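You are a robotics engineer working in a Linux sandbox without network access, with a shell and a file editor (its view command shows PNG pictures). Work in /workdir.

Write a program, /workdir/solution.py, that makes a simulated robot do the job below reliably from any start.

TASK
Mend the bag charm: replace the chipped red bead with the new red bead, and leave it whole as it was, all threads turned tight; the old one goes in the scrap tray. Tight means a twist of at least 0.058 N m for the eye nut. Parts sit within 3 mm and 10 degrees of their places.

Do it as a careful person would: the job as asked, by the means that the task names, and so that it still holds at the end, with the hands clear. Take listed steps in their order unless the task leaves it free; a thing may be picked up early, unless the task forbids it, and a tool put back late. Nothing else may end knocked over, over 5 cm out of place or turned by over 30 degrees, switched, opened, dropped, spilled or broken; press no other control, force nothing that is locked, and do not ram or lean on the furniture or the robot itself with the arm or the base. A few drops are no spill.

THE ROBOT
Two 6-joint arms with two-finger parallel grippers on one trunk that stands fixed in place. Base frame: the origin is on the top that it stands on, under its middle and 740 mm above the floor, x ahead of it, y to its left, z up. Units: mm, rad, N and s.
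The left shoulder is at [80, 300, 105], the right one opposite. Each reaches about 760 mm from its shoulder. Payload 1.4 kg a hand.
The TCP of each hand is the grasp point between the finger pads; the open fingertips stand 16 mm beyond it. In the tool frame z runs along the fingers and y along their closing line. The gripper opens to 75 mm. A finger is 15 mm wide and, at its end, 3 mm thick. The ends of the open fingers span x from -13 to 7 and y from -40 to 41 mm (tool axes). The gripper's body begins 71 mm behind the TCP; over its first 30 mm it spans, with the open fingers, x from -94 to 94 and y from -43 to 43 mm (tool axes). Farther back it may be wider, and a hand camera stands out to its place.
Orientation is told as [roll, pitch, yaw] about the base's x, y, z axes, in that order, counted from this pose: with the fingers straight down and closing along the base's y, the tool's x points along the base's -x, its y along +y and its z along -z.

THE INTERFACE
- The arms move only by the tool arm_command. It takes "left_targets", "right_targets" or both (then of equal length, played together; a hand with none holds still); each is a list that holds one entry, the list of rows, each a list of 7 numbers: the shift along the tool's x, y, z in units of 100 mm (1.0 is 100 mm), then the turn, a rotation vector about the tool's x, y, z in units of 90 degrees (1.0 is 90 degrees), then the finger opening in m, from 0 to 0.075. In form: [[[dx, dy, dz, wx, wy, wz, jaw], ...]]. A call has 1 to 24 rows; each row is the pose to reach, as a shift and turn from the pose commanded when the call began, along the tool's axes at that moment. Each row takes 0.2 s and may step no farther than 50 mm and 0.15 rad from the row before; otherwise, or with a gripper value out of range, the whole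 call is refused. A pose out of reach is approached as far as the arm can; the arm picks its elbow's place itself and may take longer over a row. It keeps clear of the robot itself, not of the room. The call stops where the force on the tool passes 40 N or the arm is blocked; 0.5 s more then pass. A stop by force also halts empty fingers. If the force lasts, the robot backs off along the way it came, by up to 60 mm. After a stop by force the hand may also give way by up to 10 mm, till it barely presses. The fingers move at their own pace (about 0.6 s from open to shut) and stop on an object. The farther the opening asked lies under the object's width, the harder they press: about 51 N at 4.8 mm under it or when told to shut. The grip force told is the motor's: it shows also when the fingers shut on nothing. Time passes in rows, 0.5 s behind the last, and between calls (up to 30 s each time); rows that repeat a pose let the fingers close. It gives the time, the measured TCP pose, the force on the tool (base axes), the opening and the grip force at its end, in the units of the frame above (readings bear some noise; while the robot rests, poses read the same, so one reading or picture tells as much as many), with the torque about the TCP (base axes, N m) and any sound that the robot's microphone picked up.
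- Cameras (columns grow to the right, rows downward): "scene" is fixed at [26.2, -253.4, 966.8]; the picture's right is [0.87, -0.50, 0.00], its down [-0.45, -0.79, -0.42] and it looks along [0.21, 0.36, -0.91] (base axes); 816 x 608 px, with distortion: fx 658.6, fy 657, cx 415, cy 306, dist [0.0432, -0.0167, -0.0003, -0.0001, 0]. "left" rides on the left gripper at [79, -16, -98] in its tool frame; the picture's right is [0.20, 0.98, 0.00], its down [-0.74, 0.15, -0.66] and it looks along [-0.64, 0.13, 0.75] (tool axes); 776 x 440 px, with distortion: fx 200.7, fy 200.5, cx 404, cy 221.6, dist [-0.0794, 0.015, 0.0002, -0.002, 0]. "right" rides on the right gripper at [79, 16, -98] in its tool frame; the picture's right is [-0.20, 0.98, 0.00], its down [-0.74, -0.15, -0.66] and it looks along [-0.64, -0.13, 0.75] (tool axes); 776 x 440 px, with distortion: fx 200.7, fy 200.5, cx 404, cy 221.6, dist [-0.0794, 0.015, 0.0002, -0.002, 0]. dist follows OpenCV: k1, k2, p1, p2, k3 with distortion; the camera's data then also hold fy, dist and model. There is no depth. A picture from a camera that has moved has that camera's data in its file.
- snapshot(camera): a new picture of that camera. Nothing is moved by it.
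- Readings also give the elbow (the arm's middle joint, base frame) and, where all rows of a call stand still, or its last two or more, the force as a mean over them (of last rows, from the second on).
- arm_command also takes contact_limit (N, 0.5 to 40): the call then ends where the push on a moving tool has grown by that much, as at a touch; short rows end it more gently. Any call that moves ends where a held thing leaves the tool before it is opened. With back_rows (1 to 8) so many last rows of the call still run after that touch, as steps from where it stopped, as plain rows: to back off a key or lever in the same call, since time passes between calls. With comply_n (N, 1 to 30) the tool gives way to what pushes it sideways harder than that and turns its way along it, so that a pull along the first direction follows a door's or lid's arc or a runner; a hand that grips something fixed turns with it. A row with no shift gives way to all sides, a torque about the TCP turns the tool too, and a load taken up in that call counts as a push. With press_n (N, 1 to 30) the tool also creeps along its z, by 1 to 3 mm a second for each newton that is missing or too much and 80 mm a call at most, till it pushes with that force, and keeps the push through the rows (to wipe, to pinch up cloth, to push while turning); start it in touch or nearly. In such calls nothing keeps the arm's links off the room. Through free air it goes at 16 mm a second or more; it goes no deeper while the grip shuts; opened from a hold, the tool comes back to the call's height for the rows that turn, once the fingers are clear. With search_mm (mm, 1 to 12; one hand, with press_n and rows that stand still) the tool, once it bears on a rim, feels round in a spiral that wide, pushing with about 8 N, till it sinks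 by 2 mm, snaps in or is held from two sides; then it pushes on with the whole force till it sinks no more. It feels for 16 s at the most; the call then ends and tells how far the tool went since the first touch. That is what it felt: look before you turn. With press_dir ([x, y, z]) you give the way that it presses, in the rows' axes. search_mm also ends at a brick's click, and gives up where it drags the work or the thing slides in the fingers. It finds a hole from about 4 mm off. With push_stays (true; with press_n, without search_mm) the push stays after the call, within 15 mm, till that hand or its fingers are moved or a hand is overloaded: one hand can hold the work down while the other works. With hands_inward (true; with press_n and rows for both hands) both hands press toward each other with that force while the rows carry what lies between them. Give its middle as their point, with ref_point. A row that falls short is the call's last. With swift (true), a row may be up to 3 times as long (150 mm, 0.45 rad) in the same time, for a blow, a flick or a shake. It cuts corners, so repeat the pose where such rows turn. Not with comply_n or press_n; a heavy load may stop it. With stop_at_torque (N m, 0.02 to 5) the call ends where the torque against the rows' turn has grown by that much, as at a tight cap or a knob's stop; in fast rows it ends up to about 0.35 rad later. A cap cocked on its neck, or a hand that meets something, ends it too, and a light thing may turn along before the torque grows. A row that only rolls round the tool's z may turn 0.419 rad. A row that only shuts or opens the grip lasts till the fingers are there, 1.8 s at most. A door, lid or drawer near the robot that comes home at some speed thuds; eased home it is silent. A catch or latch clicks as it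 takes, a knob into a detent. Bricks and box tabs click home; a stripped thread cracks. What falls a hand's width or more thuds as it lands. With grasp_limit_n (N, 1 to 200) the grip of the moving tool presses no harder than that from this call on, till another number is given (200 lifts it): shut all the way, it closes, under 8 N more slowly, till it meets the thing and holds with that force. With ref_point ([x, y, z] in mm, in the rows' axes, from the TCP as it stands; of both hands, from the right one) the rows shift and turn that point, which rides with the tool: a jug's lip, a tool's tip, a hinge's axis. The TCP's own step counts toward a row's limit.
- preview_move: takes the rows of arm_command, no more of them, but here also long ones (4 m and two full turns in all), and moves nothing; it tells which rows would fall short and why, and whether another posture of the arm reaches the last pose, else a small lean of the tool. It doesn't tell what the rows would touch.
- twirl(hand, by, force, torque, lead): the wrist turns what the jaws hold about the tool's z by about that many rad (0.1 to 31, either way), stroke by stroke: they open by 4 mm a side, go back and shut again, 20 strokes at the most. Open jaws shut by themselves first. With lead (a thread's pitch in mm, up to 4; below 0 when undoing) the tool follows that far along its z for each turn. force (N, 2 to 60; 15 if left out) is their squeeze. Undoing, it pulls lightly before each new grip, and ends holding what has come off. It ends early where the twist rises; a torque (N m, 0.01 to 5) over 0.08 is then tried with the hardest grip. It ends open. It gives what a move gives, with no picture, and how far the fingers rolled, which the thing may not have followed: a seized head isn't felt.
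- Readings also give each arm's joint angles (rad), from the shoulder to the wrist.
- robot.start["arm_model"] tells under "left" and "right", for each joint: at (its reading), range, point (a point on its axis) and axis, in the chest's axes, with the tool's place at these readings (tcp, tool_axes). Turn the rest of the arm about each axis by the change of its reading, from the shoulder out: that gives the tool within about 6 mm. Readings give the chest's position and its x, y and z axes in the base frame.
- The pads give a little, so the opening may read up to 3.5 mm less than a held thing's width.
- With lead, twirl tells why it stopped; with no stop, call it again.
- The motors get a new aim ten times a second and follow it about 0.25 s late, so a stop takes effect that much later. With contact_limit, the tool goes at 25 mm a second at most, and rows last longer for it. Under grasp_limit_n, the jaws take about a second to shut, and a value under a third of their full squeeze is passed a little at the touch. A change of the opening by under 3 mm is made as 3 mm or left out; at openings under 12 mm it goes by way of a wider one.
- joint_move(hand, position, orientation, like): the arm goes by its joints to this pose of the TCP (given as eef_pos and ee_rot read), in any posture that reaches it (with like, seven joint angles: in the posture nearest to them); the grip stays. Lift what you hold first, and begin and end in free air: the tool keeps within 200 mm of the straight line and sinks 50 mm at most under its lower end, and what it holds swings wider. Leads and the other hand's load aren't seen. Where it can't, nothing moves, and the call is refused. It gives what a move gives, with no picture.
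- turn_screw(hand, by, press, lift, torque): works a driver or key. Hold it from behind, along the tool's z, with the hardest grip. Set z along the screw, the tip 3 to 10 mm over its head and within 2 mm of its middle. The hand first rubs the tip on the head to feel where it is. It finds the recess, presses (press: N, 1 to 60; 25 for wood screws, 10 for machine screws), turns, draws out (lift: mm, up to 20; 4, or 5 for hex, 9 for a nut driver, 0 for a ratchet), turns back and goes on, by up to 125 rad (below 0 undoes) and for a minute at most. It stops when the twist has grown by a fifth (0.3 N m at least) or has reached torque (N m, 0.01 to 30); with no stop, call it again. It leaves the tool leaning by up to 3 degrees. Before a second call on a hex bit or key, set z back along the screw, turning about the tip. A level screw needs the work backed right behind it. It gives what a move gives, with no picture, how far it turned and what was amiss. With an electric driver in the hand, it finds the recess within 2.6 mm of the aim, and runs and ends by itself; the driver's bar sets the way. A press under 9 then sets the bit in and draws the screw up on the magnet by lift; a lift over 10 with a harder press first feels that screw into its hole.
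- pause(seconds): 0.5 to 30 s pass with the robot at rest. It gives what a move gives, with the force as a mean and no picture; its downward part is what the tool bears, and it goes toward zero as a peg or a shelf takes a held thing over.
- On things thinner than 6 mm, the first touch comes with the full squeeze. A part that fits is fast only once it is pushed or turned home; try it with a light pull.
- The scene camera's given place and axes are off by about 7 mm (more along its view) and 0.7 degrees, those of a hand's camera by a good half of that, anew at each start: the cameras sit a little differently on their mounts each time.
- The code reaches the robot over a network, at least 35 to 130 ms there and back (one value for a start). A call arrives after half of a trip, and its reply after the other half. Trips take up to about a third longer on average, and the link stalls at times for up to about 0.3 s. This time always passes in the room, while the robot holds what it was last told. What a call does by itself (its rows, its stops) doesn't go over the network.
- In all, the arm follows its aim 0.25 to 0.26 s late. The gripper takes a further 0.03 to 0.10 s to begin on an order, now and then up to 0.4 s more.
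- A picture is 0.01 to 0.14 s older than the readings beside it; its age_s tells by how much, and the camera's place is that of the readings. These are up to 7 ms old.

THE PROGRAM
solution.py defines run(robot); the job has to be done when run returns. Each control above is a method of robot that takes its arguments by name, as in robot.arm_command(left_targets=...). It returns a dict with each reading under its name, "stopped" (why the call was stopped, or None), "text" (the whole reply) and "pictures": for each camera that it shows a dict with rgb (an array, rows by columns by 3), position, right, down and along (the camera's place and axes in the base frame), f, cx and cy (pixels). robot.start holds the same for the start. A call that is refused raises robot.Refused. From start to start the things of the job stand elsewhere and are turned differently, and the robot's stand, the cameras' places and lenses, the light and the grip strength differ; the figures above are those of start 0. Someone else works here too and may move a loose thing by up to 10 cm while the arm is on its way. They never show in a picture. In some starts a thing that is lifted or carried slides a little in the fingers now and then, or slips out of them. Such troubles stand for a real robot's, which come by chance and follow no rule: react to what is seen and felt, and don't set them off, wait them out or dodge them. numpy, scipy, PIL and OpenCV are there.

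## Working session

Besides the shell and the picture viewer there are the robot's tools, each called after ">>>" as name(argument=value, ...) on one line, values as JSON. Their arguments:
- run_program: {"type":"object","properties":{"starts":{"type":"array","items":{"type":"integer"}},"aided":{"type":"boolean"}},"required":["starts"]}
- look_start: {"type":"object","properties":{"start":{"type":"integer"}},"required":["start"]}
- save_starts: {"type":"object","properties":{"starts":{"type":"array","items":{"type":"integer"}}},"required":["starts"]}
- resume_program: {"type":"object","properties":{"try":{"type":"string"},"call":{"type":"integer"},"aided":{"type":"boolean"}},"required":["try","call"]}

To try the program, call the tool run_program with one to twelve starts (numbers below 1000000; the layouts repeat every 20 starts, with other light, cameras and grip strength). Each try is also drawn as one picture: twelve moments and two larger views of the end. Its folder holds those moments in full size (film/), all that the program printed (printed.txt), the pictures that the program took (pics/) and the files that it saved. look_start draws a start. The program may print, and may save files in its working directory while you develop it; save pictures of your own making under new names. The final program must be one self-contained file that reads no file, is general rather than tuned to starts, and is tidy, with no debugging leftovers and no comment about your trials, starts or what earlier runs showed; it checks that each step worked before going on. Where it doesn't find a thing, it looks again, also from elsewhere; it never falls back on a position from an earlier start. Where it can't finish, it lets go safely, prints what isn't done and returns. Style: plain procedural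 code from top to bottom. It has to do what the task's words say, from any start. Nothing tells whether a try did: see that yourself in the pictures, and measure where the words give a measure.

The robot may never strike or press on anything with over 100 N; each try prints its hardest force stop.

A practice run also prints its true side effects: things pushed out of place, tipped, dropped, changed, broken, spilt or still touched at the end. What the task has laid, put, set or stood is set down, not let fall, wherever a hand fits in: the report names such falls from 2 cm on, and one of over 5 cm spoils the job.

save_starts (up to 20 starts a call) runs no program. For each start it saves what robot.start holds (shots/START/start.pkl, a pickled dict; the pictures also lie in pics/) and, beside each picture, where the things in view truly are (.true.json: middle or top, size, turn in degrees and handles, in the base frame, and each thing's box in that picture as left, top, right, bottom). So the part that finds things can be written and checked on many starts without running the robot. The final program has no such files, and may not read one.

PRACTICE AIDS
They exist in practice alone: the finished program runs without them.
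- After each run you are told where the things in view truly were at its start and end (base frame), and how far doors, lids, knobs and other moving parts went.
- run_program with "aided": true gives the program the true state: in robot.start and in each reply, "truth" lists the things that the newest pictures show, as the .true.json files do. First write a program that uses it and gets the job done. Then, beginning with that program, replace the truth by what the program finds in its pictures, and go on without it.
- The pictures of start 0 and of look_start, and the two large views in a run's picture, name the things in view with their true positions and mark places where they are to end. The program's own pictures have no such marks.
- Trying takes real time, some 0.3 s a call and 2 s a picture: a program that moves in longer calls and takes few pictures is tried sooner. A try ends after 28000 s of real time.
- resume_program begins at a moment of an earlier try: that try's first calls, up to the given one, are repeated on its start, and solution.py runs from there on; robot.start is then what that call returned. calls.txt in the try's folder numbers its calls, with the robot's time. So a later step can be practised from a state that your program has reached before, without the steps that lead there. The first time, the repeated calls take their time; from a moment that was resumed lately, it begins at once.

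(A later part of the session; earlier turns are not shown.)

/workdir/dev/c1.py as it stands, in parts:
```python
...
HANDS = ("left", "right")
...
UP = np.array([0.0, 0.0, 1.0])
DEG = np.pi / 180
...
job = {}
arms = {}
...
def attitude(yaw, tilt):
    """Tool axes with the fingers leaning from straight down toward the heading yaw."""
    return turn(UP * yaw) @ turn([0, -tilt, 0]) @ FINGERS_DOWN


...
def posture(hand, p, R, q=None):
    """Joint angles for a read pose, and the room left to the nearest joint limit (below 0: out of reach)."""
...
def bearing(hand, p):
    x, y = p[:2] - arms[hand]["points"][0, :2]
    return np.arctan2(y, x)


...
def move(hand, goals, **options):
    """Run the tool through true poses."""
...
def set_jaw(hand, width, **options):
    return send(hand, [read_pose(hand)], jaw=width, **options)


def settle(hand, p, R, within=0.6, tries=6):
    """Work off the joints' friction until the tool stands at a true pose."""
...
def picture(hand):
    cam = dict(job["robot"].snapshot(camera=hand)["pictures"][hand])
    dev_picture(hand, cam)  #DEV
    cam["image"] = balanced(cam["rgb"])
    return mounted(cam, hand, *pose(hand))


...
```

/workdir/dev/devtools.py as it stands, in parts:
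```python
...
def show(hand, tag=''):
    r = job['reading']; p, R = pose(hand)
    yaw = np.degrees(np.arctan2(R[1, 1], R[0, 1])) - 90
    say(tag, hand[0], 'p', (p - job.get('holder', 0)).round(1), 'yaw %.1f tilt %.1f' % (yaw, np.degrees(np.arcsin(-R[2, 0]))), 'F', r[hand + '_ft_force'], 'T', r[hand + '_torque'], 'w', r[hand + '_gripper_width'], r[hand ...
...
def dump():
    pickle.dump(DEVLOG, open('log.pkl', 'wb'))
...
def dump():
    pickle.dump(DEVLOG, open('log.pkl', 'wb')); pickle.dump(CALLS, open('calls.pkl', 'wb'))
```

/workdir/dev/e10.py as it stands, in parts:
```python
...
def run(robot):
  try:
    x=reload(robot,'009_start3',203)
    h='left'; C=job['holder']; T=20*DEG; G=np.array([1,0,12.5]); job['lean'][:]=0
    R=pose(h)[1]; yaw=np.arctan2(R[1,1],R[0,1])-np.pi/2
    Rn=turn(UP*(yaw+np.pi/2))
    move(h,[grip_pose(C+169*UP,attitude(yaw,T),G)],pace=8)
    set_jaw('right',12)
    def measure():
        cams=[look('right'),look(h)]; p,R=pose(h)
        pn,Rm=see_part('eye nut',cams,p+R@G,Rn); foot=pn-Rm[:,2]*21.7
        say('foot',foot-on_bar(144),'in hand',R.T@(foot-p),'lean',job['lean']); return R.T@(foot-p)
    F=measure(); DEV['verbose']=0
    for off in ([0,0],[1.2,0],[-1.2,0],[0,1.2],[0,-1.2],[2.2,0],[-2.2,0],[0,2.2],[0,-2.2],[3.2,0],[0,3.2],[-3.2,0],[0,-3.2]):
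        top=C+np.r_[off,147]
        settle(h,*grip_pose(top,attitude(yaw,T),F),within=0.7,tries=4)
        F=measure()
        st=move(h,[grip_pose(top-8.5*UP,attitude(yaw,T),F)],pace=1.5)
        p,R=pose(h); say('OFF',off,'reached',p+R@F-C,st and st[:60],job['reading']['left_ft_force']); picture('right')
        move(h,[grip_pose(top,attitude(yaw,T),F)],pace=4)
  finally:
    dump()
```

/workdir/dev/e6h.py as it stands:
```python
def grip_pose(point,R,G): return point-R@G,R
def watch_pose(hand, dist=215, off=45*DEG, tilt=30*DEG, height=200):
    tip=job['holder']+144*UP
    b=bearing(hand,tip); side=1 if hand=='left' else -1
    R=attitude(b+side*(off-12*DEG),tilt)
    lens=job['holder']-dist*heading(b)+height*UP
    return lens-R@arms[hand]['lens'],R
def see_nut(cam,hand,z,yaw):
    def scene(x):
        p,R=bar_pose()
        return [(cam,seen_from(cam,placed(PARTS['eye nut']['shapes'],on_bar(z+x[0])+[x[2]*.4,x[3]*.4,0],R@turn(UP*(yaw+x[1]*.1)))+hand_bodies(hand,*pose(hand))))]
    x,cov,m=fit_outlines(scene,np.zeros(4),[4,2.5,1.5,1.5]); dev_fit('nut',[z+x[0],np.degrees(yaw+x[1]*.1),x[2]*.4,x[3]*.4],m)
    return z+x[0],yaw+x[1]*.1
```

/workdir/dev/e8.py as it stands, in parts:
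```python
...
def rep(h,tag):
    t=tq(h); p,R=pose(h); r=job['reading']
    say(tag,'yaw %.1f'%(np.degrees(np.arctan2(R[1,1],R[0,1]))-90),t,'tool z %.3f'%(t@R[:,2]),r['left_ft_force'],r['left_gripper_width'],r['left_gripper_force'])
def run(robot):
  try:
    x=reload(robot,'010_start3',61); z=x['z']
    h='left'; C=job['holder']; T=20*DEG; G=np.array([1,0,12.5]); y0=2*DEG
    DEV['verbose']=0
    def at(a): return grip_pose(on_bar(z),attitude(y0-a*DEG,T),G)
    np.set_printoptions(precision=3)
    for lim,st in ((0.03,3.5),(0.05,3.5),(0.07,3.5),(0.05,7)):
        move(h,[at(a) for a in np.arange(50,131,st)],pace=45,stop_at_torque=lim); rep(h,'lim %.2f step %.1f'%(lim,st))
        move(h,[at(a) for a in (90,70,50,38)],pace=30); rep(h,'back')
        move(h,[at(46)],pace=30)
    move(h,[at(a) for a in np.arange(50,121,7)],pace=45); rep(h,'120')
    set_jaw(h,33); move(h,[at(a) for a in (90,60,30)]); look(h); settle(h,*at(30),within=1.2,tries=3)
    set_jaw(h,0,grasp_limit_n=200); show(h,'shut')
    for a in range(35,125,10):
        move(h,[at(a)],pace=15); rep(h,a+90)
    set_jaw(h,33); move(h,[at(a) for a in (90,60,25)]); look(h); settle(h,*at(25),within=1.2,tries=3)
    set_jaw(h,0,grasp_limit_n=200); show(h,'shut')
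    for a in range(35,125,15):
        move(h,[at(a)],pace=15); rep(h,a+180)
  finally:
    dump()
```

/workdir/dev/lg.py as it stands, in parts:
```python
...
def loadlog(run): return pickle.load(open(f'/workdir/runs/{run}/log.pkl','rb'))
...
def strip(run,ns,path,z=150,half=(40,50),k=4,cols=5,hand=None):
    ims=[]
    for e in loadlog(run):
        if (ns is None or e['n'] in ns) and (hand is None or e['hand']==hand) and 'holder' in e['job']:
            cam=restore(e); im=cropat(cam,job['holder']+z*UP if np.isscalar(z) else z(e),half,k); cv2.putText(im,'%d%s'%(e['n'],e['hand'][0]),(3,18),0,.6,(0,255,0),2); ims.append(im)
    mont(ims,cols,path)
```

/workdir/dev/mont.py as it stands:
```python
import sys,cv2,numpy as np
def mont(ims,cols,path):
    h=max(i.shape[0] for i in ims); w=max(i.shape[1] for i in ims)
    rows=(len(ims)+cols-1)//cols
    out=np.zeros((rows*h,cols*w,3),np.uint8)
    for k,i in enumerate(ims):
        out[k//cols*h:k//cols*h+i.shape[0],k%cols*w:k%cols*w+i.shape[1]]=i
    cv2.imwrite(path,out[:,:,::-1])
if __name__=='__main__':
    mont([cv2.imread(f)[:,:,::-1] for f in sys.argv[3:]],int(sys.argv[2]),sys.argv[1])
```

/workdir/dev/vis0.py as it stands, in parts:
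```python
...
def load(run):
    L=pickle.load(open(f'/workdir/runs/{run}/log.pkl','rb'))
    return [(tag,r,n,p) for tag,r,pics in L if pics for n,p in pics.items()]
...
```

>>> resume_program(try="009_start3", call=203)

```text
start 3: the program ran to its end; ended at 410 s after 115 calls; force stops 0; side effects: charm eye is still touched; picture: runs/014_start3/film.png
truly, at the start (base frame, mm): wooden bead middle [255.0, 100.0, 50.0], turned -90.0 degrees; turquoise bead middle [255.0, 100.0, 69.0], turned -90.0 degrees; brass spacer bead middle [255.0, 100.0, 83.0], turned -90.0 degrees; red bead middle [273.0, -17.0, 16.0], turned -89.0 degrees; brass spacer bead middle [255.0, 100.0, 115.0], turned -90.0 degrees; cream bead middle [255.0, 100.0, 128.0], turned -90.0 degrees; eye nut middle [255.0, 100.0, 152.0], turned -90.0 degrees; chipped red bead middle [255.0, 100.0, 99.0], turned -90.0 degrees; charm scrap top [280.0, -160.0, 4.0], turned -90.0 degrees; bead sorting tray middle [285.0, 295.0, 5.0], turned -90.0 degrees; scrap tray middle [280.0, -160.0, 9.0], turned -90.0 degrees; charm bar middle [255.0, 100.0, 80.0], turned -90.0 degrees; leaflet middle [627.0, 100.0, 203.0], turned -90.0 degrees; new bead tray middle [273.0, -17.0, 5.0], turned -89.0 degrees
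truly, at the end (base frame, mm): wooden bead middle [255.0, 99.0, 56.0], turned -89.0 degrees; turquoise bead middle [256.0, 99.0, 74.0], turned -89.0 degrees; brass spacer bead middle [256.0, 98.0, 89.0], turned -89.0 degrees; red bead middle [273.0, -17.0, 16.0], turned -89.0 degrees; brass spacer bead middle [256.0, 97.0, 121.0], turned -89.0 degrees; cream bead middle [257.0, 97.0, 133.0], turned -88.0 degrees; eye nut middle [257.0, 96.0, 160.0], turned 90.0 degrees; chipped red bead middle [256.0, 98.0, 105.0], turned -89.0 degrees; charm scrap top [280.0, -160.0, 4.0], turned -90.0 degrees; charm bar middle [256.0, 98.0, 86.0], turned -90.0 degrees; new bead tray middle [273.0, -17.0, 5.0], turned -89.0 degrees; scrap tray middle [280.0, -160.0, 9.0], turned -90.0 degrees; bead sorting tray middle [285.0, 295.0, 5.0], turned -90.0 degrees; leaflet middle [627.0, 100.0, 203.0], turned -90.0 degrees
k left [-0.49 -0.4   0.1   0.13  0.37 -0.05  0.13 -0.12 -0.06] (138, 140) 0.88
[ 327.6 c207] FIT part [-1.22  0.03  0.59  1.1  -0.47] 0.0:48/54 0.1:6/17 1.0:50/52 1.1:16/44
[ 327.6 c207] foot [-0.99 -0.97  3.62] in hand [ 8.96  0.38 32.07] lean [ 0.   -0.   -0.06]
[ 331.3 c213] foot [-0.88 -0.    3.83] in hand [ 9.38  0.41 31.96] lean [ 0.   0.  -0.1]
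[ 333.8 c214] OFF [0, 0] reached [ -0.02   1.11 139.3 ] None [0.9, -2.5, 2.2]
[ 338.1 c222] foot [-8.72 -1.79  2.83] in hand [ 9.46 -0.02 31.61] lean [-0.01  0.07  0.45]
[ 340.3 c223] OFF [1.2, 0] reached [  1.    -0.4  140.47] None [0.0, -0.1, -0.9]
[ 344.6 c231] foot [-9.56 -1.98  5.24] in hand [ 9.05  0.19 30.8 ] lean [-0.02  0.07  0.43]
[ 347.2 c232] OFF [-1.2, 0] reached [ -0.41   0.34 139.82] None [0.5, -2.7, 2.8]
[ 351.5 c240] foot [-7.81 -1.56  2.33] in hand [ 9.39 -0.01 31.6 ] lean [-0.01  0.06  0.38]
[ 353.7 c241] OFF [0, 1.2] reached [  1.27   1.04 139.24] None [0.2, -1.9, 1.6]
[ 356.4 c247] foot [-8.58 -1.93  2.99] in hand [ 9.63 -0.05 31.55] lean [-0.01  0.07  0.43]
[ 358.7 c248] OFF [0, -1.2] reached [  0.21  -0.04 141.21] None [0.2, -0.5, -0.9]
[ 363.0 c256] foot [-8.7  -1.8   3.36] in hand [ 9.51 -0.01 31.31] lean [-0.01  0.08  0.49]
[ 365.4 c257] OFF [2.2, 0] reached [  1.73  -0.93 139.48] None [3.5, -2.9, 4.1]
[ 369.7 c265] foot [-8.98 -1.8   2.94] in hand [ 9.71 -0.04 31.66] lean [-0.01  0.05  0.38]
[ 372.0 c266] OFF [-2.2, 0] reached [ -2.88  -0.08 139.17] None [1.9, -2.4, 1.4]
[ 374.7 c272] foot [-9.21 -1.98  3.06] in hand [ 9.66  0.   31.67] lean [-0.02  0.07  0.43]
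[ 376.9 c273] OFF [0, 2.2] reached [  0.73   1.87 142.23] None [0.5, -1.6, -0.5]
[ 381.2 c281] foot [-8.58 -1.62  2.96] in hand [ 9.59  0.03 31.89] lean [-0.01  0.07  0.49]
[ 383.5 c282] OFF [0, -2.2] reached [  0.27  -0.18 139.55] None [0.9, -0.9, -0.2]
[ 387.1 c289] foot [0.2  1.49 3.29] in hand [10.06 -0.   31.8 ] lean [0.02 0.02 0.06]
[ 389.3 c290] OFF [3.2, 0] reached [  3.4   -0.43 139.35] None [2.0, -2.1, 1.3]
[ 393.6 c298] foot [-10.13  -1.92   4.75] in hand [ 9.93  0.06 31.23] lean [-0.03  0.09  0.51]
[ 396.1 c299] OFF [0, 3.2] reached [  0.2    2.3  139.47] None [1.8, -5.0, 3.3]
[ 400.4 c307] foot [-6.   -1.11  0.81] in hand [ 8.99 -0.26 32.42] lean [-0.02  0.03  0.17]
[ 402.4 c308] OFF [-3.2, 0] reached [ -4.42   1.79 140.68] None [2.7, -2.5, 1.4]
[ 405.9 c315] foot [-8.83 -1.22  3.47] in hand [ 9.62  0.52 31.73] lean [0.01 0.07 0.39]
[ 408.3 c316] OFF [0, -3.2] reached [  0.23  -4.19 141.19] None [0.2, 1.6, -1.7]
```

```bash
cd /workdir/dev; grep -v TEXT ../runs/014_start3/printed.txt | cut -c1-200 | head -10
```

```text
[ 327.6 c206] FIT look right [-0.47  0.32 -0.38  0.02 -0.14  0.92 -0.11 -0.03  0.04] (127, 128) 0.84
[ 327.6 c207] FIT look left [-0.49 -0.4   0.1   0.13  0.37 -0.05  0.13 -0.12 -0.06] (138, 140) 0.88
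[ 327.6 c207] FIT part [-1.22  0.03  0.59  1.1  -0.47] 0.0:48/54 0.1:6/17 1.0:50/52 1.1:16/44
[ 327.6 c207] foot [-0.99 -0.97  3.62] in hand [ 8.96  0.38 32.07] lean [ 0.   -0.   -0.06]
[ 331.3 c213] foot [-0.88 -0.    3.83] in hand [ 9.38  0.41 31.96] lean [ 0.   0.  -0.1]
[ 333.8 c214] OFF [0, 0] reached [ -0.02   1.11 139.3 ] None [0.9, -2.5, 2.2]
[ 338.1 c222] foot [-8.72 -1.79  2.83] in hand [ 9.46 -0.02 31.61] lean [-0.01  0.07  0.45]
[ 340.3 c223] OFF [1.2, 0] reached [  1.    -0.4  140.47] None [0.0, -0.1, -0.9]
[ 344.6 c231] foot [-9.56 -1.98  5.24] in hand [ 9.05  0.19 30.8 ] lean [-0.02  0.07  0.43]
[ 347.2 c232] OFF [-1.2, 0] reached [ -0.41   0.34 139.82] None [0.5, -2.7, 2.8]
```

```bash
cd /workdir/dev; python3 - <<'EOF'
s=open('e10.py').read()
s=s.replace("top-8.5*UP","top-6.3*UP").replace("picture('right')\n","measure()\n")
s=s.replace("[0,0],[1.2,0],[-1.2,0],[0,1.2],[0,-1.2],[2.2,0],[-2.2,0],[0,2.2],[0,-2.2],[3.2,0],[0,3.2],[-3.2,0],[0,-3.2]","[4,0],[0,4],[-3.2,0],[0,-3.2],[2.5,0],[0,2.5],[-2.5,0],[0,-2.5],[1.7,0],[0,1.7],[-1.7,0],[0,-1.7]")
s=s.replace("'lean',job['lean']","'lean',job['lean']*[57,57,1]")
open('e10.py','w').write(s)
EOF
cat c1.py devtools.py e6h.py e10.py > ../solution.py
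```

```text
(no output)
```

>>> resume_program(try="009_start3", call=203)

```text
start 3: the program ran to its end; ended at 399 s after 114 calls; force stops 0; side effects: charm eye is still touched; picture: runs/015_start3/film.png
truly, at the start (base frame, mm): wooden bead middle [255.0, 100.0, 50.0], turned -90.0 degrees; turquoise bead middle [255.0, 100.0, 69.0], turned -90.0 degrees; brass spacer bead middle [255.0, 100.0, 83.0], turned -90.0 degrees; red bead middle [273.0, -17.0, 16.0], turned -89.0 degrees; brass spacer bead middle [255.0, 100.0, 115.0], turned -90.0 degrees; cream bead middle [255.0, 100.0, 128.0], turned -90.0 degrees; eye nut middle [255.0, 100.0, 152.0], turned -90.0 degrees; chipped red bead middle [255.0, 100.0, 99.0], turned -90.0 degrees; charm scrap top [280.0, -160.0, 4.0], turned -90.0 degrees; bead sorting tray middle [285.0, 295.0, 5.0], turned -90.0 degrees; scrap tray middle [280.0, -160.0, 9.0], turned -90.0 degrees; charm bar middle [255.0, 100.0, 80.0], turned -90.0 degrees; leaflet middle [627.0, 100.0, 203.0], turned -90.0 degrees; new bead tray middle [273.0, -17.0, 5.0], turned -89.0 degrees
truly, at the end (base frame, mm): wooden bead middle [255.0, 100.0, 57.0], turned -89.0 degrees; turquoise bead middle [255.0, 100.0, 76.0], turned -89.0 degrees; brass spacer bead middle [256.0, 100.0, 90.0], turned -89.0 degrees; red bead middle [273.0, -17.0, 16.0], turned -89.0 degrees; brass spacer bead middle [256.0, 99.0, 122.0], turned -89.0 degrees; cream bead middle [256.0, 99.0, 135.0], turned -88.0 degrees; eye nut middle [256.0, 99.0, 162.0], turned 90.0 degrees; chipped red bead middle [256.0, 99.0, 106.0], turned -89.0 degrees; charm scrap top [280.0, -160.0, 4.0], turned -90.0 degrees; charm bar middle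 [255.0, 99.0, 87.0], turned -90.0 degrees; new bead tray middle [273.0, -17.0, 5.0], turned -89.0 degrees; scrap tray middle [280.0, -160.0, 9.0], turned -90.0 degrees; bead sorting tray middle [285.0, 295.0, 5.0], turned -90.0 degrees; leaflet middle [627.0, 100.0, 203.0], turned -90.0 degrees
  -0.85 143.71] None [2.0, -2.0, 3.1]
[ 344.0 c233] foot [-4.11 -0.3  -0.03] in hand [ 8.79  0.26 32.4 ] lean [ 0.46  0.11 -0.1 ]
[ 348.4 c240] foot [-0.51 -2.82  3.4 ] in hand [ 8.85  0.45 32.35] lean [ 0.24 -0.13 -0.07]
[ 350.4 c241] OFF [0, -3.2] reached [ -0.22  -3.78 143.7 ] None [-0.1, -1.6, 3.0]
[ 350.4 c243] foot [-0.67 -2.88 -0.05] in hand [ 8.77  0.33 32.44] lean [ 0.62  0.25 -0.09]
[ 353.3 c248] foot [ 1.94 -0.46  3.02] in hand [ 8.9   0.24 32.35] lean [ 0.19  0.05 -0.11]
[ 355.3 c249] OFF [2.5, 0] reached [  2.98  -1.09 143.78] None [0.2, -0.4, 2.4]
[ 355.3 c251] foot [ 2.74 -0.45 -0.11] in hand [ 8.73  0.36 32.46] lean [ 0.25  0.03 -0.09]
[ 359.8 c258] foot [-0.35  2.97  4.26] in hand [ 9.1   0.44 32.1 ] lean [ 0.26 -0.02 -0.08]
[ 362.0 c259] OFF [0, 2.5] reached [  2.11   2.14 141.78] None [0.5, -2.3, 1.6]
[ 362.0 c261] foot [ 0.11  0.49 -2.06] in hand [ 9.07  0.21 32.03] lean [-0.27  0.57 -0.02]
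[ 366.6 c268] foot [-1.88  0.9   3.53] in hand [ 8.92  0.3  32.37] lean [ 0.23 -0.13 -0.06]
[ 368.7 c269] OFF [-2.5, 0] reached [ -1.15   0.01 142.12] None [1.9, -0.8, 2.2]
[ 368.7 c271] foot [-1.09  0.03 -1.69] in hand [ 8.8   0.26 32.24] lean [ 0.11 -0.08 -0.09]
[ 371.7 c276] foot [-0.35 -1.89  3.1 ] in hand [ 8.87  0.34 32.32] lean [ 0.19 -0.09 -0.04]
[ 373.8 c277] OFF [0, -2.5] reached [  1.6   -3.12 143.85] None [0.7, -2.6, 5.4]
[ 373.8 c279] foot [ 0.44 -2.88 -0.24] in hand [ 8.65  0.35 32.37] lean [ 0.47  0.31 -0.05]
[ 378.2 c286] foot [1.1  1.17 1.57] in hand [ 8.84  0.35 32.44] lean [ 0.09 -0.09 -0.09]
[ 380.1 c287] OFF [1.7, 0] reached [  0.74  -0.63 140.83] None [2.2, -1.6, 2.6]
[ 380.1 c289] foot [ 0.04  0.27 -2.73] in hand [ 8.84  0.34 31.93] lean [0.08 0.46 0.  ]
[ 382.3 c293] foot [0.14 1.98 3.04] in hand [ 8.72  0.5  32.46] lean [ 0.08 -0.1  -0.07]
[ 384.3 c294] OFF [0, 1.7] reached [  1.29   1.59 142.28] None [1.0, -2.7, 1.9]
[ 384.3 c296] foot [ 0.33  1.09 -1.25] in hand [ 8.93  0.33 32.19] lean [ 0.06  0.03 -0.06]
[ 388.9 c303] foot [-2.03  0.32  1.87] in hand [ 8.73  0.36 32.53] lean [ 0.17 -0.06 -0.05]
[ 390.8 c304] OFF [-1.7, 0] reached [ -0.42  -0.77 139.27] None [1.7, -1.1, 1.8]
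[ 390.8 c306] foot [-0.12 -0.36 -4.76] in hand [ 8.81  0.3  32.46] lean [ 0.43 -0.38 -0.17]
[ 395.6 c313] foot [-8.57 -1.49  3.36] in hand [ 8.9   0.21 31.81] lean [0.21 3.39 0.35]
[ 397.6 c314] OFF [0, -1.7] reached [ -0.51  -1.66 140.24] None [0.8, -2.1, 0.3]
[ 397.6 c316] foot [-1.71 -0.3  -3.9 ] in hand [ 8.94  0.35 32.23] lean [ 0.65  0.49 -0.  ]
```

```bash
cd /workdir/dev; grep -v TEXT ../runs/015_start3/printed.txt | cut -c1-200 | head -16; python3 -c "
from lg import *
ns=[e['n'] for e in loadlog('015_start3') if e['hand']=='right'][2::2]
strip('015_start3',ns,'/tmp/b.png',z=146,half=(20,28),k=6,cols=6,hand='right')
"
```

```text
[ 327.6 c206] FIT look right [-0.49  0.11 -0.22  0.05 -0.12  0.97 -0.05 -0.06  0.05] (127, 128) 0.84
[ 327.6 c207] FIT look left [-0.57 -0.64  0.17 -0.14  0.48 -0.39  0.15 -0.01 -0.08] (137, 140) 0.88
[ 327.6 c207] FIT part [-1.39 -0.28  0.68  1.98 -0.48] 0.0:50/54 0.1:8/17 1.0:50/52 1.1:17/45
[ 327.6 c207] foot [-1.34 -0.74  3.69] in hand [ 9.09  0.43 31.92] lean [ 0.15 -0.01 -0.08]
[ 330.5 c212] foot [ 5.03 -0.45  3.2 ] in hand [ 8.8   0.39 32.56] lean [ 0.17 -0.15 -0.11]
[ 332.6 c213] OFF [4, 0] reached [  3.9    0.31 143.64] None [1.3, -1.9, 2.2]
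[ 332.6 c215] foot [3.59 1.02 0.06] in hand [ 8.92  0.51 32.21] lean [ 0.27 -0.14 -0.1 ]
[ 337.2 c222] foot [-0.77  5.14  3.46] in hand [ 9.18  0.47 32.12] lean [ 0.2  -0.09 -0.06]
[ 339.3 c223] OFF [0, 4] reached [  1.34   2.99 144.04] None [-1.4, 1.9, 0.2]
[ 339.3 c225] foot [ 1.14  3.63 -0.17] in hand [ 8.75  0.24 32.59] lean [ 0.51  0.34 -0.02]
[ 342.1 c230] foot [-2.16  0.62  2.39] in hand [ 8.61  0.32 32.73] lean [ 0.11 -0.11 -0.05]
[ 344.0 c231] OFF [-3.2, 0] reached [ -3.35  -0.85 143.71] None [2.0, -2.0, 3.1]
[ 344.0 c233] foot [-4.11 -0.3  -0.03] in hand [ 8.79  0.26 32.4 ] lean [ 0.46  0.11 -0.1 ]
[ 348.4 c240] foot [-0.51 -2.82  3.4 ] in hand [ 8.85  0.45 32.35] lean [ 0.24 -0.13 -0.07]
[ 350.4 c241] OFF [0, -3.2] reached [ -0.22  -3.78 143.7 ] None [-0.1, -1.6, 3.0]
[ 350.4 c243] foot [-0.67 -2.88 -0.05] in hand [ 8.77  0.33 32.44] lean [ 0.62  0.25 -0.09]
```

View /tmp/b.png

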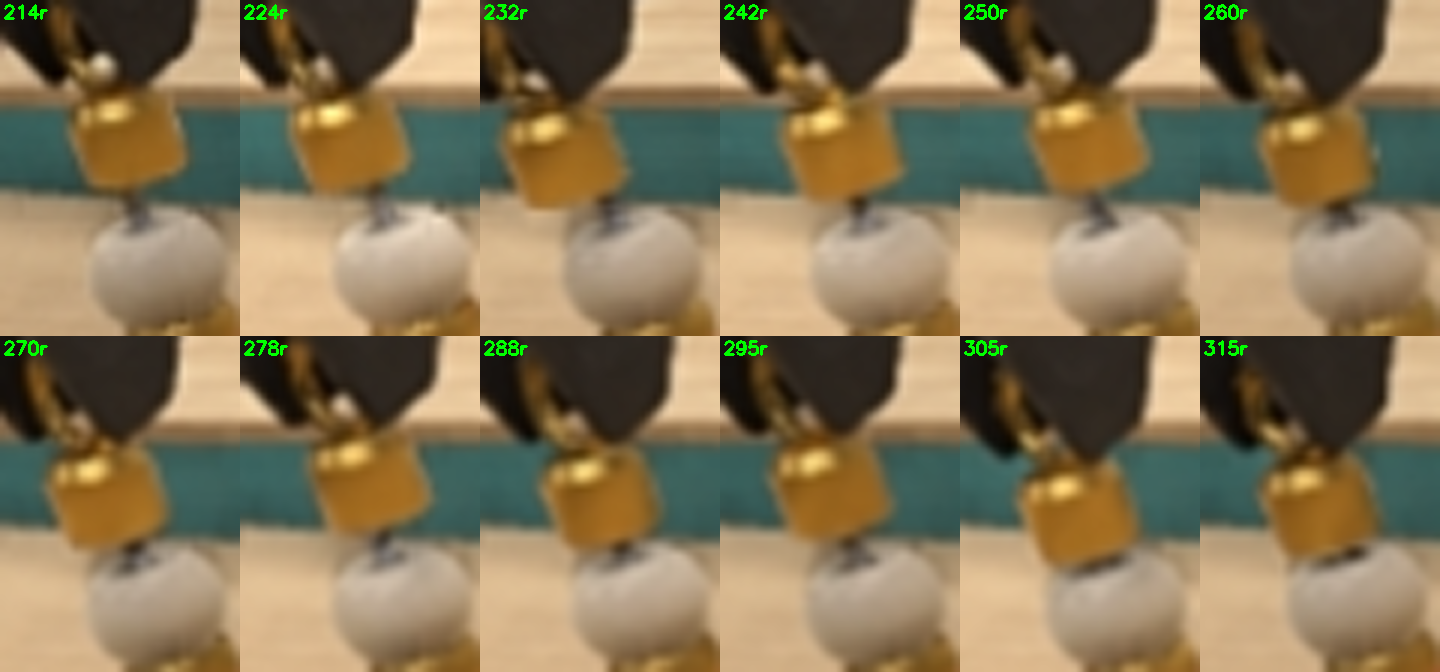

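```bash
cd /workdir/dev; python3 - <<'EOF'
s=open('e8.py').read()
s=s[:s.index("    for lim,st in")]+'''    move(h,[at(a) for a in np.arange(50,121,7)],pace=45); rep(h,'120')
    set_jaw(h,33); move(h,[at(a) for a in (90,60,30)]); settle(h,*at(30),within=1.2,tries=3)
    set_jaw(h,0,grasp_limit_n=200); show(h,'shut')
    move(h,[at(a) for a in (40,50,60)],pace=25); rep(h,150)
    set_jaw(h,33); move(h,[at(a) for a in (30,0,-30)]); settle(h,*at(-30),within=1.2,tries=3)
    set_jaw(h,0,grasp_limit_n=200); show(h,'shut')
    for a in list(range(-25,10,5))+list(range(10,120,15)):
        move(h,[at(a)],pace=15); rep(h,a+180)
        if abs(job['reading']['left_torque'][2])>1.0: break
  finally:
    dump()
'''
s=s.replace("n=6","n=4")
open('e11.py','w').write(s)
EOF
cat c1.py devtools.py e6h.py e11.py > ../solution.py
```

```text
(no output)
```

>>> resume_program(try="010_start3", call=61)

```text
start 3: the program ran to its end; ended at 187 s after 94 calls; force stops 0; side effects: charm eye is still touched; picture: runs/016_start3/film.png
truly, at the start (base frame, mm): wooden bead middle [255.0, 100.0, 50.0], turned -90.0 degrees; turquoise bead middle [255.0, 100.0, 69.0], turned -90.0 degrees; brass spacer bead middle [255.0, 100.0, 83.0], turned -90.0 degrees; red bead middle [273.0, -17.0, 16.0], turned -89.0 degrees; brass spacer bead middle [255.0, 100.0, 115.0], turned -90.0 degrees; cream bead middle [255.0, 100.0, 128.0], turned -90.0 degrees; eye nut middle [255.0, 100.0, 152.0], turned -90.0 degrees; chipped red bead middle [255.0, 100.0, 99.0], turned -90.0 degrees; charm scrap top [280.0, -160.0, 4.0], turned -90.0 degrees; bead sorting tray middle [285.0, 295.0, 5.0], turned -90.0 degrees; scrap tray middle [280.0, -160.0, 9.0], turned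 -90.0 degrees; charm bar middle [255.0, 100.0, 80.0], turned -90.0 degrees; leaflet middle [627.0, 100.0, 203.0], turned -90.0 degrees; new bead tray middle [273.0, -17.0, 5.0], turned -89.0 degrees
truly, at the end (base frame, mm): wooden bead middle [255.0, 100.0, 50.0], turned -94.0 degrees; turquoise bead middle [255.0, 100.0, 69.0], turned -95.0 degrees; brass spacer bead middle [256.0, 100.0, 83.0], turned -96.0 degrees; red bead middle [273.0, -17.0, 16.0], turned -89.0 degrees; brass spacer bead middle [256.0, 100.0, 115.0], turned -97.0 degrees; cream bead middle [256.0, 101.0, 128.0], turned -98.0 degrees; eye nut middle [256.0, 101.0, 152.0], turned 67.0 degrees; chipped red bead middle [256.0, 100.0, 99.0], turned -97.0 degrees; charm scrap top [280.0, -160.0, 4.0], turned -90.0 degrees; charm bar middle [256.0, 100.0, 80.0], turned -94.0 degrees; new bead tray middle [273.0, -17.0, 5.0], turned -89.0 degrees; scrap tray middle [280.0, -160.0, 9.0], turned -90.0 degrees; bead sorting tray middle [285.0, 295.0, 5.0], turned -90.0 degrees; leaflet middle [627.0, 100.0, 203.0], turned -90.0 degrees
[  81.6 c66] 120 yaw -117.5 [-0.022 -0.05   0.103] tool z -0.078 [-1.9, -0.2, 0.3] 2.9 52.0
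[  88.0 c70] shut l p [ -3.6   1.9 170.3] yaw -28.0 tilt 19.8 F [0.4, -1.0, -0.2] T [-0.01, 0.01, -0.04] w 18.1 52.4 
[  94.2 c75] 150 yaw -56.5 [ 0.02  -0.08   0.173] tool z -0.136 [-0.8, 0.1, 0.5] 18.1 52.6
[ 101.3 c80] shut l p [ -2.1  -1.8 169.7] yaw 32.0 tilt 20.1 F [0.7, 1.3, -1.1] T [-0.06, -0.03, 0.06] w 2.9 52.2 
[ 106.7 c85] 155 yaw 28.1 [-0.003  0.02   0.115] tool z -0.105 [0.9, -1.0, 0.6] 2.9 52.4
[ 112.0 c90] 160 yaw 22.2 [-0.01   0.02   0.138] tool z -0.130 [0.6, 0.1, 1.0] 2.9 52.1
[ 117.6 c95] 165 yaw 16.9 [ 0.013 -0.022  0.135] tool z -0.125 [-0.2, -0.4, 0.1] 2.9 51.9
[ 123.0 c100] 170 yaw 12.1 [ 0.043 -0.005  0.142] tool z -0.120 [0.2, -1.3, 0.1] 2.9 52.4
[ 128.3 c105] 175 yaw 6.9 [ 0.035 -0.015  0.165] tool z -0.144 [1.4, -1.3, 1.3] 2.9 52.1
[ 133.7 c110] 180 yaw 2.3 [ 0.028 -0.038  0.152] tool z -0.135 [0.3, -1.8, 0.9] 2.9 52.0
[ 139.1 c115] 185 yaw -3.0 [ 0.075 -0.007  0.172] tool z -0.137 [-0.1, -1.4, 1.0] 2.9 51.5
[ 144.4 c120] 190 yaw -7.8 [0.03  0.005 0.198] tool z -0.176 [0.5, -0.8, 1.0] 2.9 52.6
[ 150.4 c125] 205 yaw -23.0 [0.073 0.033 0.242] tool z -0.209 [-0.2, -1.2, 0.2] 2.9 52.0
[ 156.3 c130] 220 yaw -37.6 [ 0.033 -0.005  0.263] tool z -0.237 [0.3, -1.9, 1.7] 2.9 52.4
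[ 162.5 c135] 235 yaw -53.0 [ 0.068 -0.037  0.305] tool z -0.262 [-1.9, -0.2, -0.7] 2.9 51.3
[ 168.4 c140] 250 yaw -67.7 [0.065 0.    0.355] tool z -0.325 [-1.2, 0.5, 0.3] 2.9 52.1
[ 174.6 c145] 265 yaw -83.0 [-0.028 -0.09   0.398] tool z -0.344 [-1.7, 0.7, -0.2] 2.9 51.8
[ 180.6 c150] 280 yaw -98.1 [-0.09  -0.09   0.432] tool z -0.373 [-2.4, -0.2, -0.4] 2.9 51.4
[ 186.6 c155] 295 yaw -112.9 [ 0.043 -0.08   0.465] tool z -0.417 [-2.4, -0.5, 0.1] 2.9 52.2
```

```bash
cd /workdir/dev; cat > t11.py <<'EOF'
from lg import *
j,a,_=pickle.load(open('../runs/008_start3/state_8.pkl','rb')); job.update(j); arms.update(a)
for h in HANDS: arms[h]['error'][:]=0
def room(h,P,dyaw,t):
    R=attitude(bearing(h,P)+dyaw*DEG,t*DEG); q,r=posture(h,P,R); return int(np.degrees(r))
for z in (15,60,130,170,200):
    for t in (10,20,28):
        print('z',z,'tilt',t,[room('left',np.array([60+d,300,z],float),0,t) for d in range(140,620,40)],'| dyaw 45',[room('left',np.array([60+d,300,z],float),45,t) for d in range(140,620,40)])
print(list(range(140,620,40)))
EOF
python3 t11.py
```

```text
z 15 tilt 10 [25, 32, 40, 47, 46, 43, 40, 35, 28, 16, -57, -57] | dyaw 45 [25, 32, 39, 44, 43, 41, 37, 32, 25, 13, -57, -57]
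z 15 tilt 20 [19, 24, 31, 39, 47, 56, 54, 51, 46, 39, 25, -57] | dyaw 45 [21, 27, 34, 41, 50, 50, 47, 43, 38, 30, 9, -57]
z 15 tilt 28 [14, 18, 24, 31, 39, 48, 57, 63, 60, 54, 47, 21] | dyaw 45 [18, 23, 29, 36, 45, 54, 55, 52, 47, 41, 32, -57]
z 60 tilt 10 [28, 33, 35, 36, 36, 34, 30, 25, 18, -57, -57, -57] | dyaw 45 [26, 30, 33, 33, 33, 31, 28, 23, 15, -57, -57, -57]
z 60 tilt 20 [29, 33, 39, 46, 47, 46, 45, 41, 37, 29, -57, -57] | dyaw 45 [27, 34, 38, 40, 40, 39, 37, 34, 28, 20, -57, -57]
z 60 tilt 28 [25, 28, 33, 39, 46, 54, 56, 54, 50, 45, 37, -57] | dyaw 45 [27, 32, 37, 44, 46, 46, 45, 42, 38, 32, 20, -57]
z 130 tilt 10 [13, 17, 19, 20, 20, 18, 15, 9, -57, -57, -57, -57] | dyaw 45 [10, 14, 16, 17, 17, 15, 12, 6, -57, -57, -57, -57]
z 130 tilt 20 [17, 23, 27, 30, 31, 31, 29, 26, 20, 7, -57, -57] | dyaw 45 [12, 18, 21, 23, 24, 24, 22, 18, 11, -57, -57, -57]
z 130 tilt 28 [21, 28, 34, 37, 40, 41, 40, 38, 35, 29, 6, -57] | dyaw 45 [13, 20, 25, 28, 30, 30, 29, 27, 22, 13, -57, -57]
z 170 tilt 10 [4, 8, 10, 11, 10, 8, 4, -4, -57, -57, -57, -57] | dyaw 45 [2, 5, 7, 8, 8, 6, 1, -7, -57, -57, -57, -57]
z 170 tilt 20 [10, 15, 18, 21, 22, 21, 19, 16, 7, -57, -57, -57] | dyaw 45 [4, 9, 12, 14, 15, 14, 12, 7, -4, -57, -57, -57]
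z 170 tilt 28 [14, 20, 25, 29, 31, 32, 31, 29, 25, 16, -57, -57] | dyaw 45 [5, 11, 16, 19, 21, 21, 20, 17, 11, -57, -57, -57]
z 200 tilt 10 [-1, 1, 3, 4, 3, 1, -4, -57, -57, -57, -57, -57] | dyaw 45 [-3, 0, 1, 1, 0, -1, -7, -57, -57, -57, -57, -57]
z 200 tilt 20 [4, 9, 12, 14, 15, 14, 12, 6, -57, -57, -57, -57] | dyaw 45 [-1, 3, 6, 8, 8, 7, 4, -2, -57, -57, -57, -57]
z 200 tilt 28 [9, 15, 19, 22, 24, 25, 24, 21, 16, -57, -57, -57] | dyaw 45 [0, 5, 10, 13, 14, 14, 12, 9, -1, -57, -57, -57]
[140, 180, 220, 260, 300, 340, 380, 420, 460, 500, 540, 580]
```

```bash
cd /workdir; ls; ls dev; ls runs; wc -l dev/c1.py dev/devtools.py; nproc; free -g
```

```text
dev
pics
runs
shots
solution.py
start0
c1.py
cal.pkl
devtools.py
e1.py
e10.py
e11.py
e2.py
e3.py
e3b.py
e4.py
e5.py
e6.py
e6h.py
e7.py
e8.py
e9.py
kin.py
kin_part.py
layouts.pkl
lg.py
lib0.py
mont.py
t1.py
t10.py
t11.py
t2.py
t3.py
t3b.py
t4.py
t5.py
t6.py
t7.py
t8.py
t9.py
trk.py
vis0.py
002_start0
003_start0
004_start0
004_start9
005_start3
006_start3
007_start3
008_start3
009_start3
010_start3
011_start3
012_start3
013_start3
014_start3
015_start3
016_start3
  554 dev/c1.py
   66 dev/devtools.py
  620 total
2
               total        used        free      shared  buff/cache   available
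Mem:               3           0           3           0           0           3
Swap:              0           0           0
```

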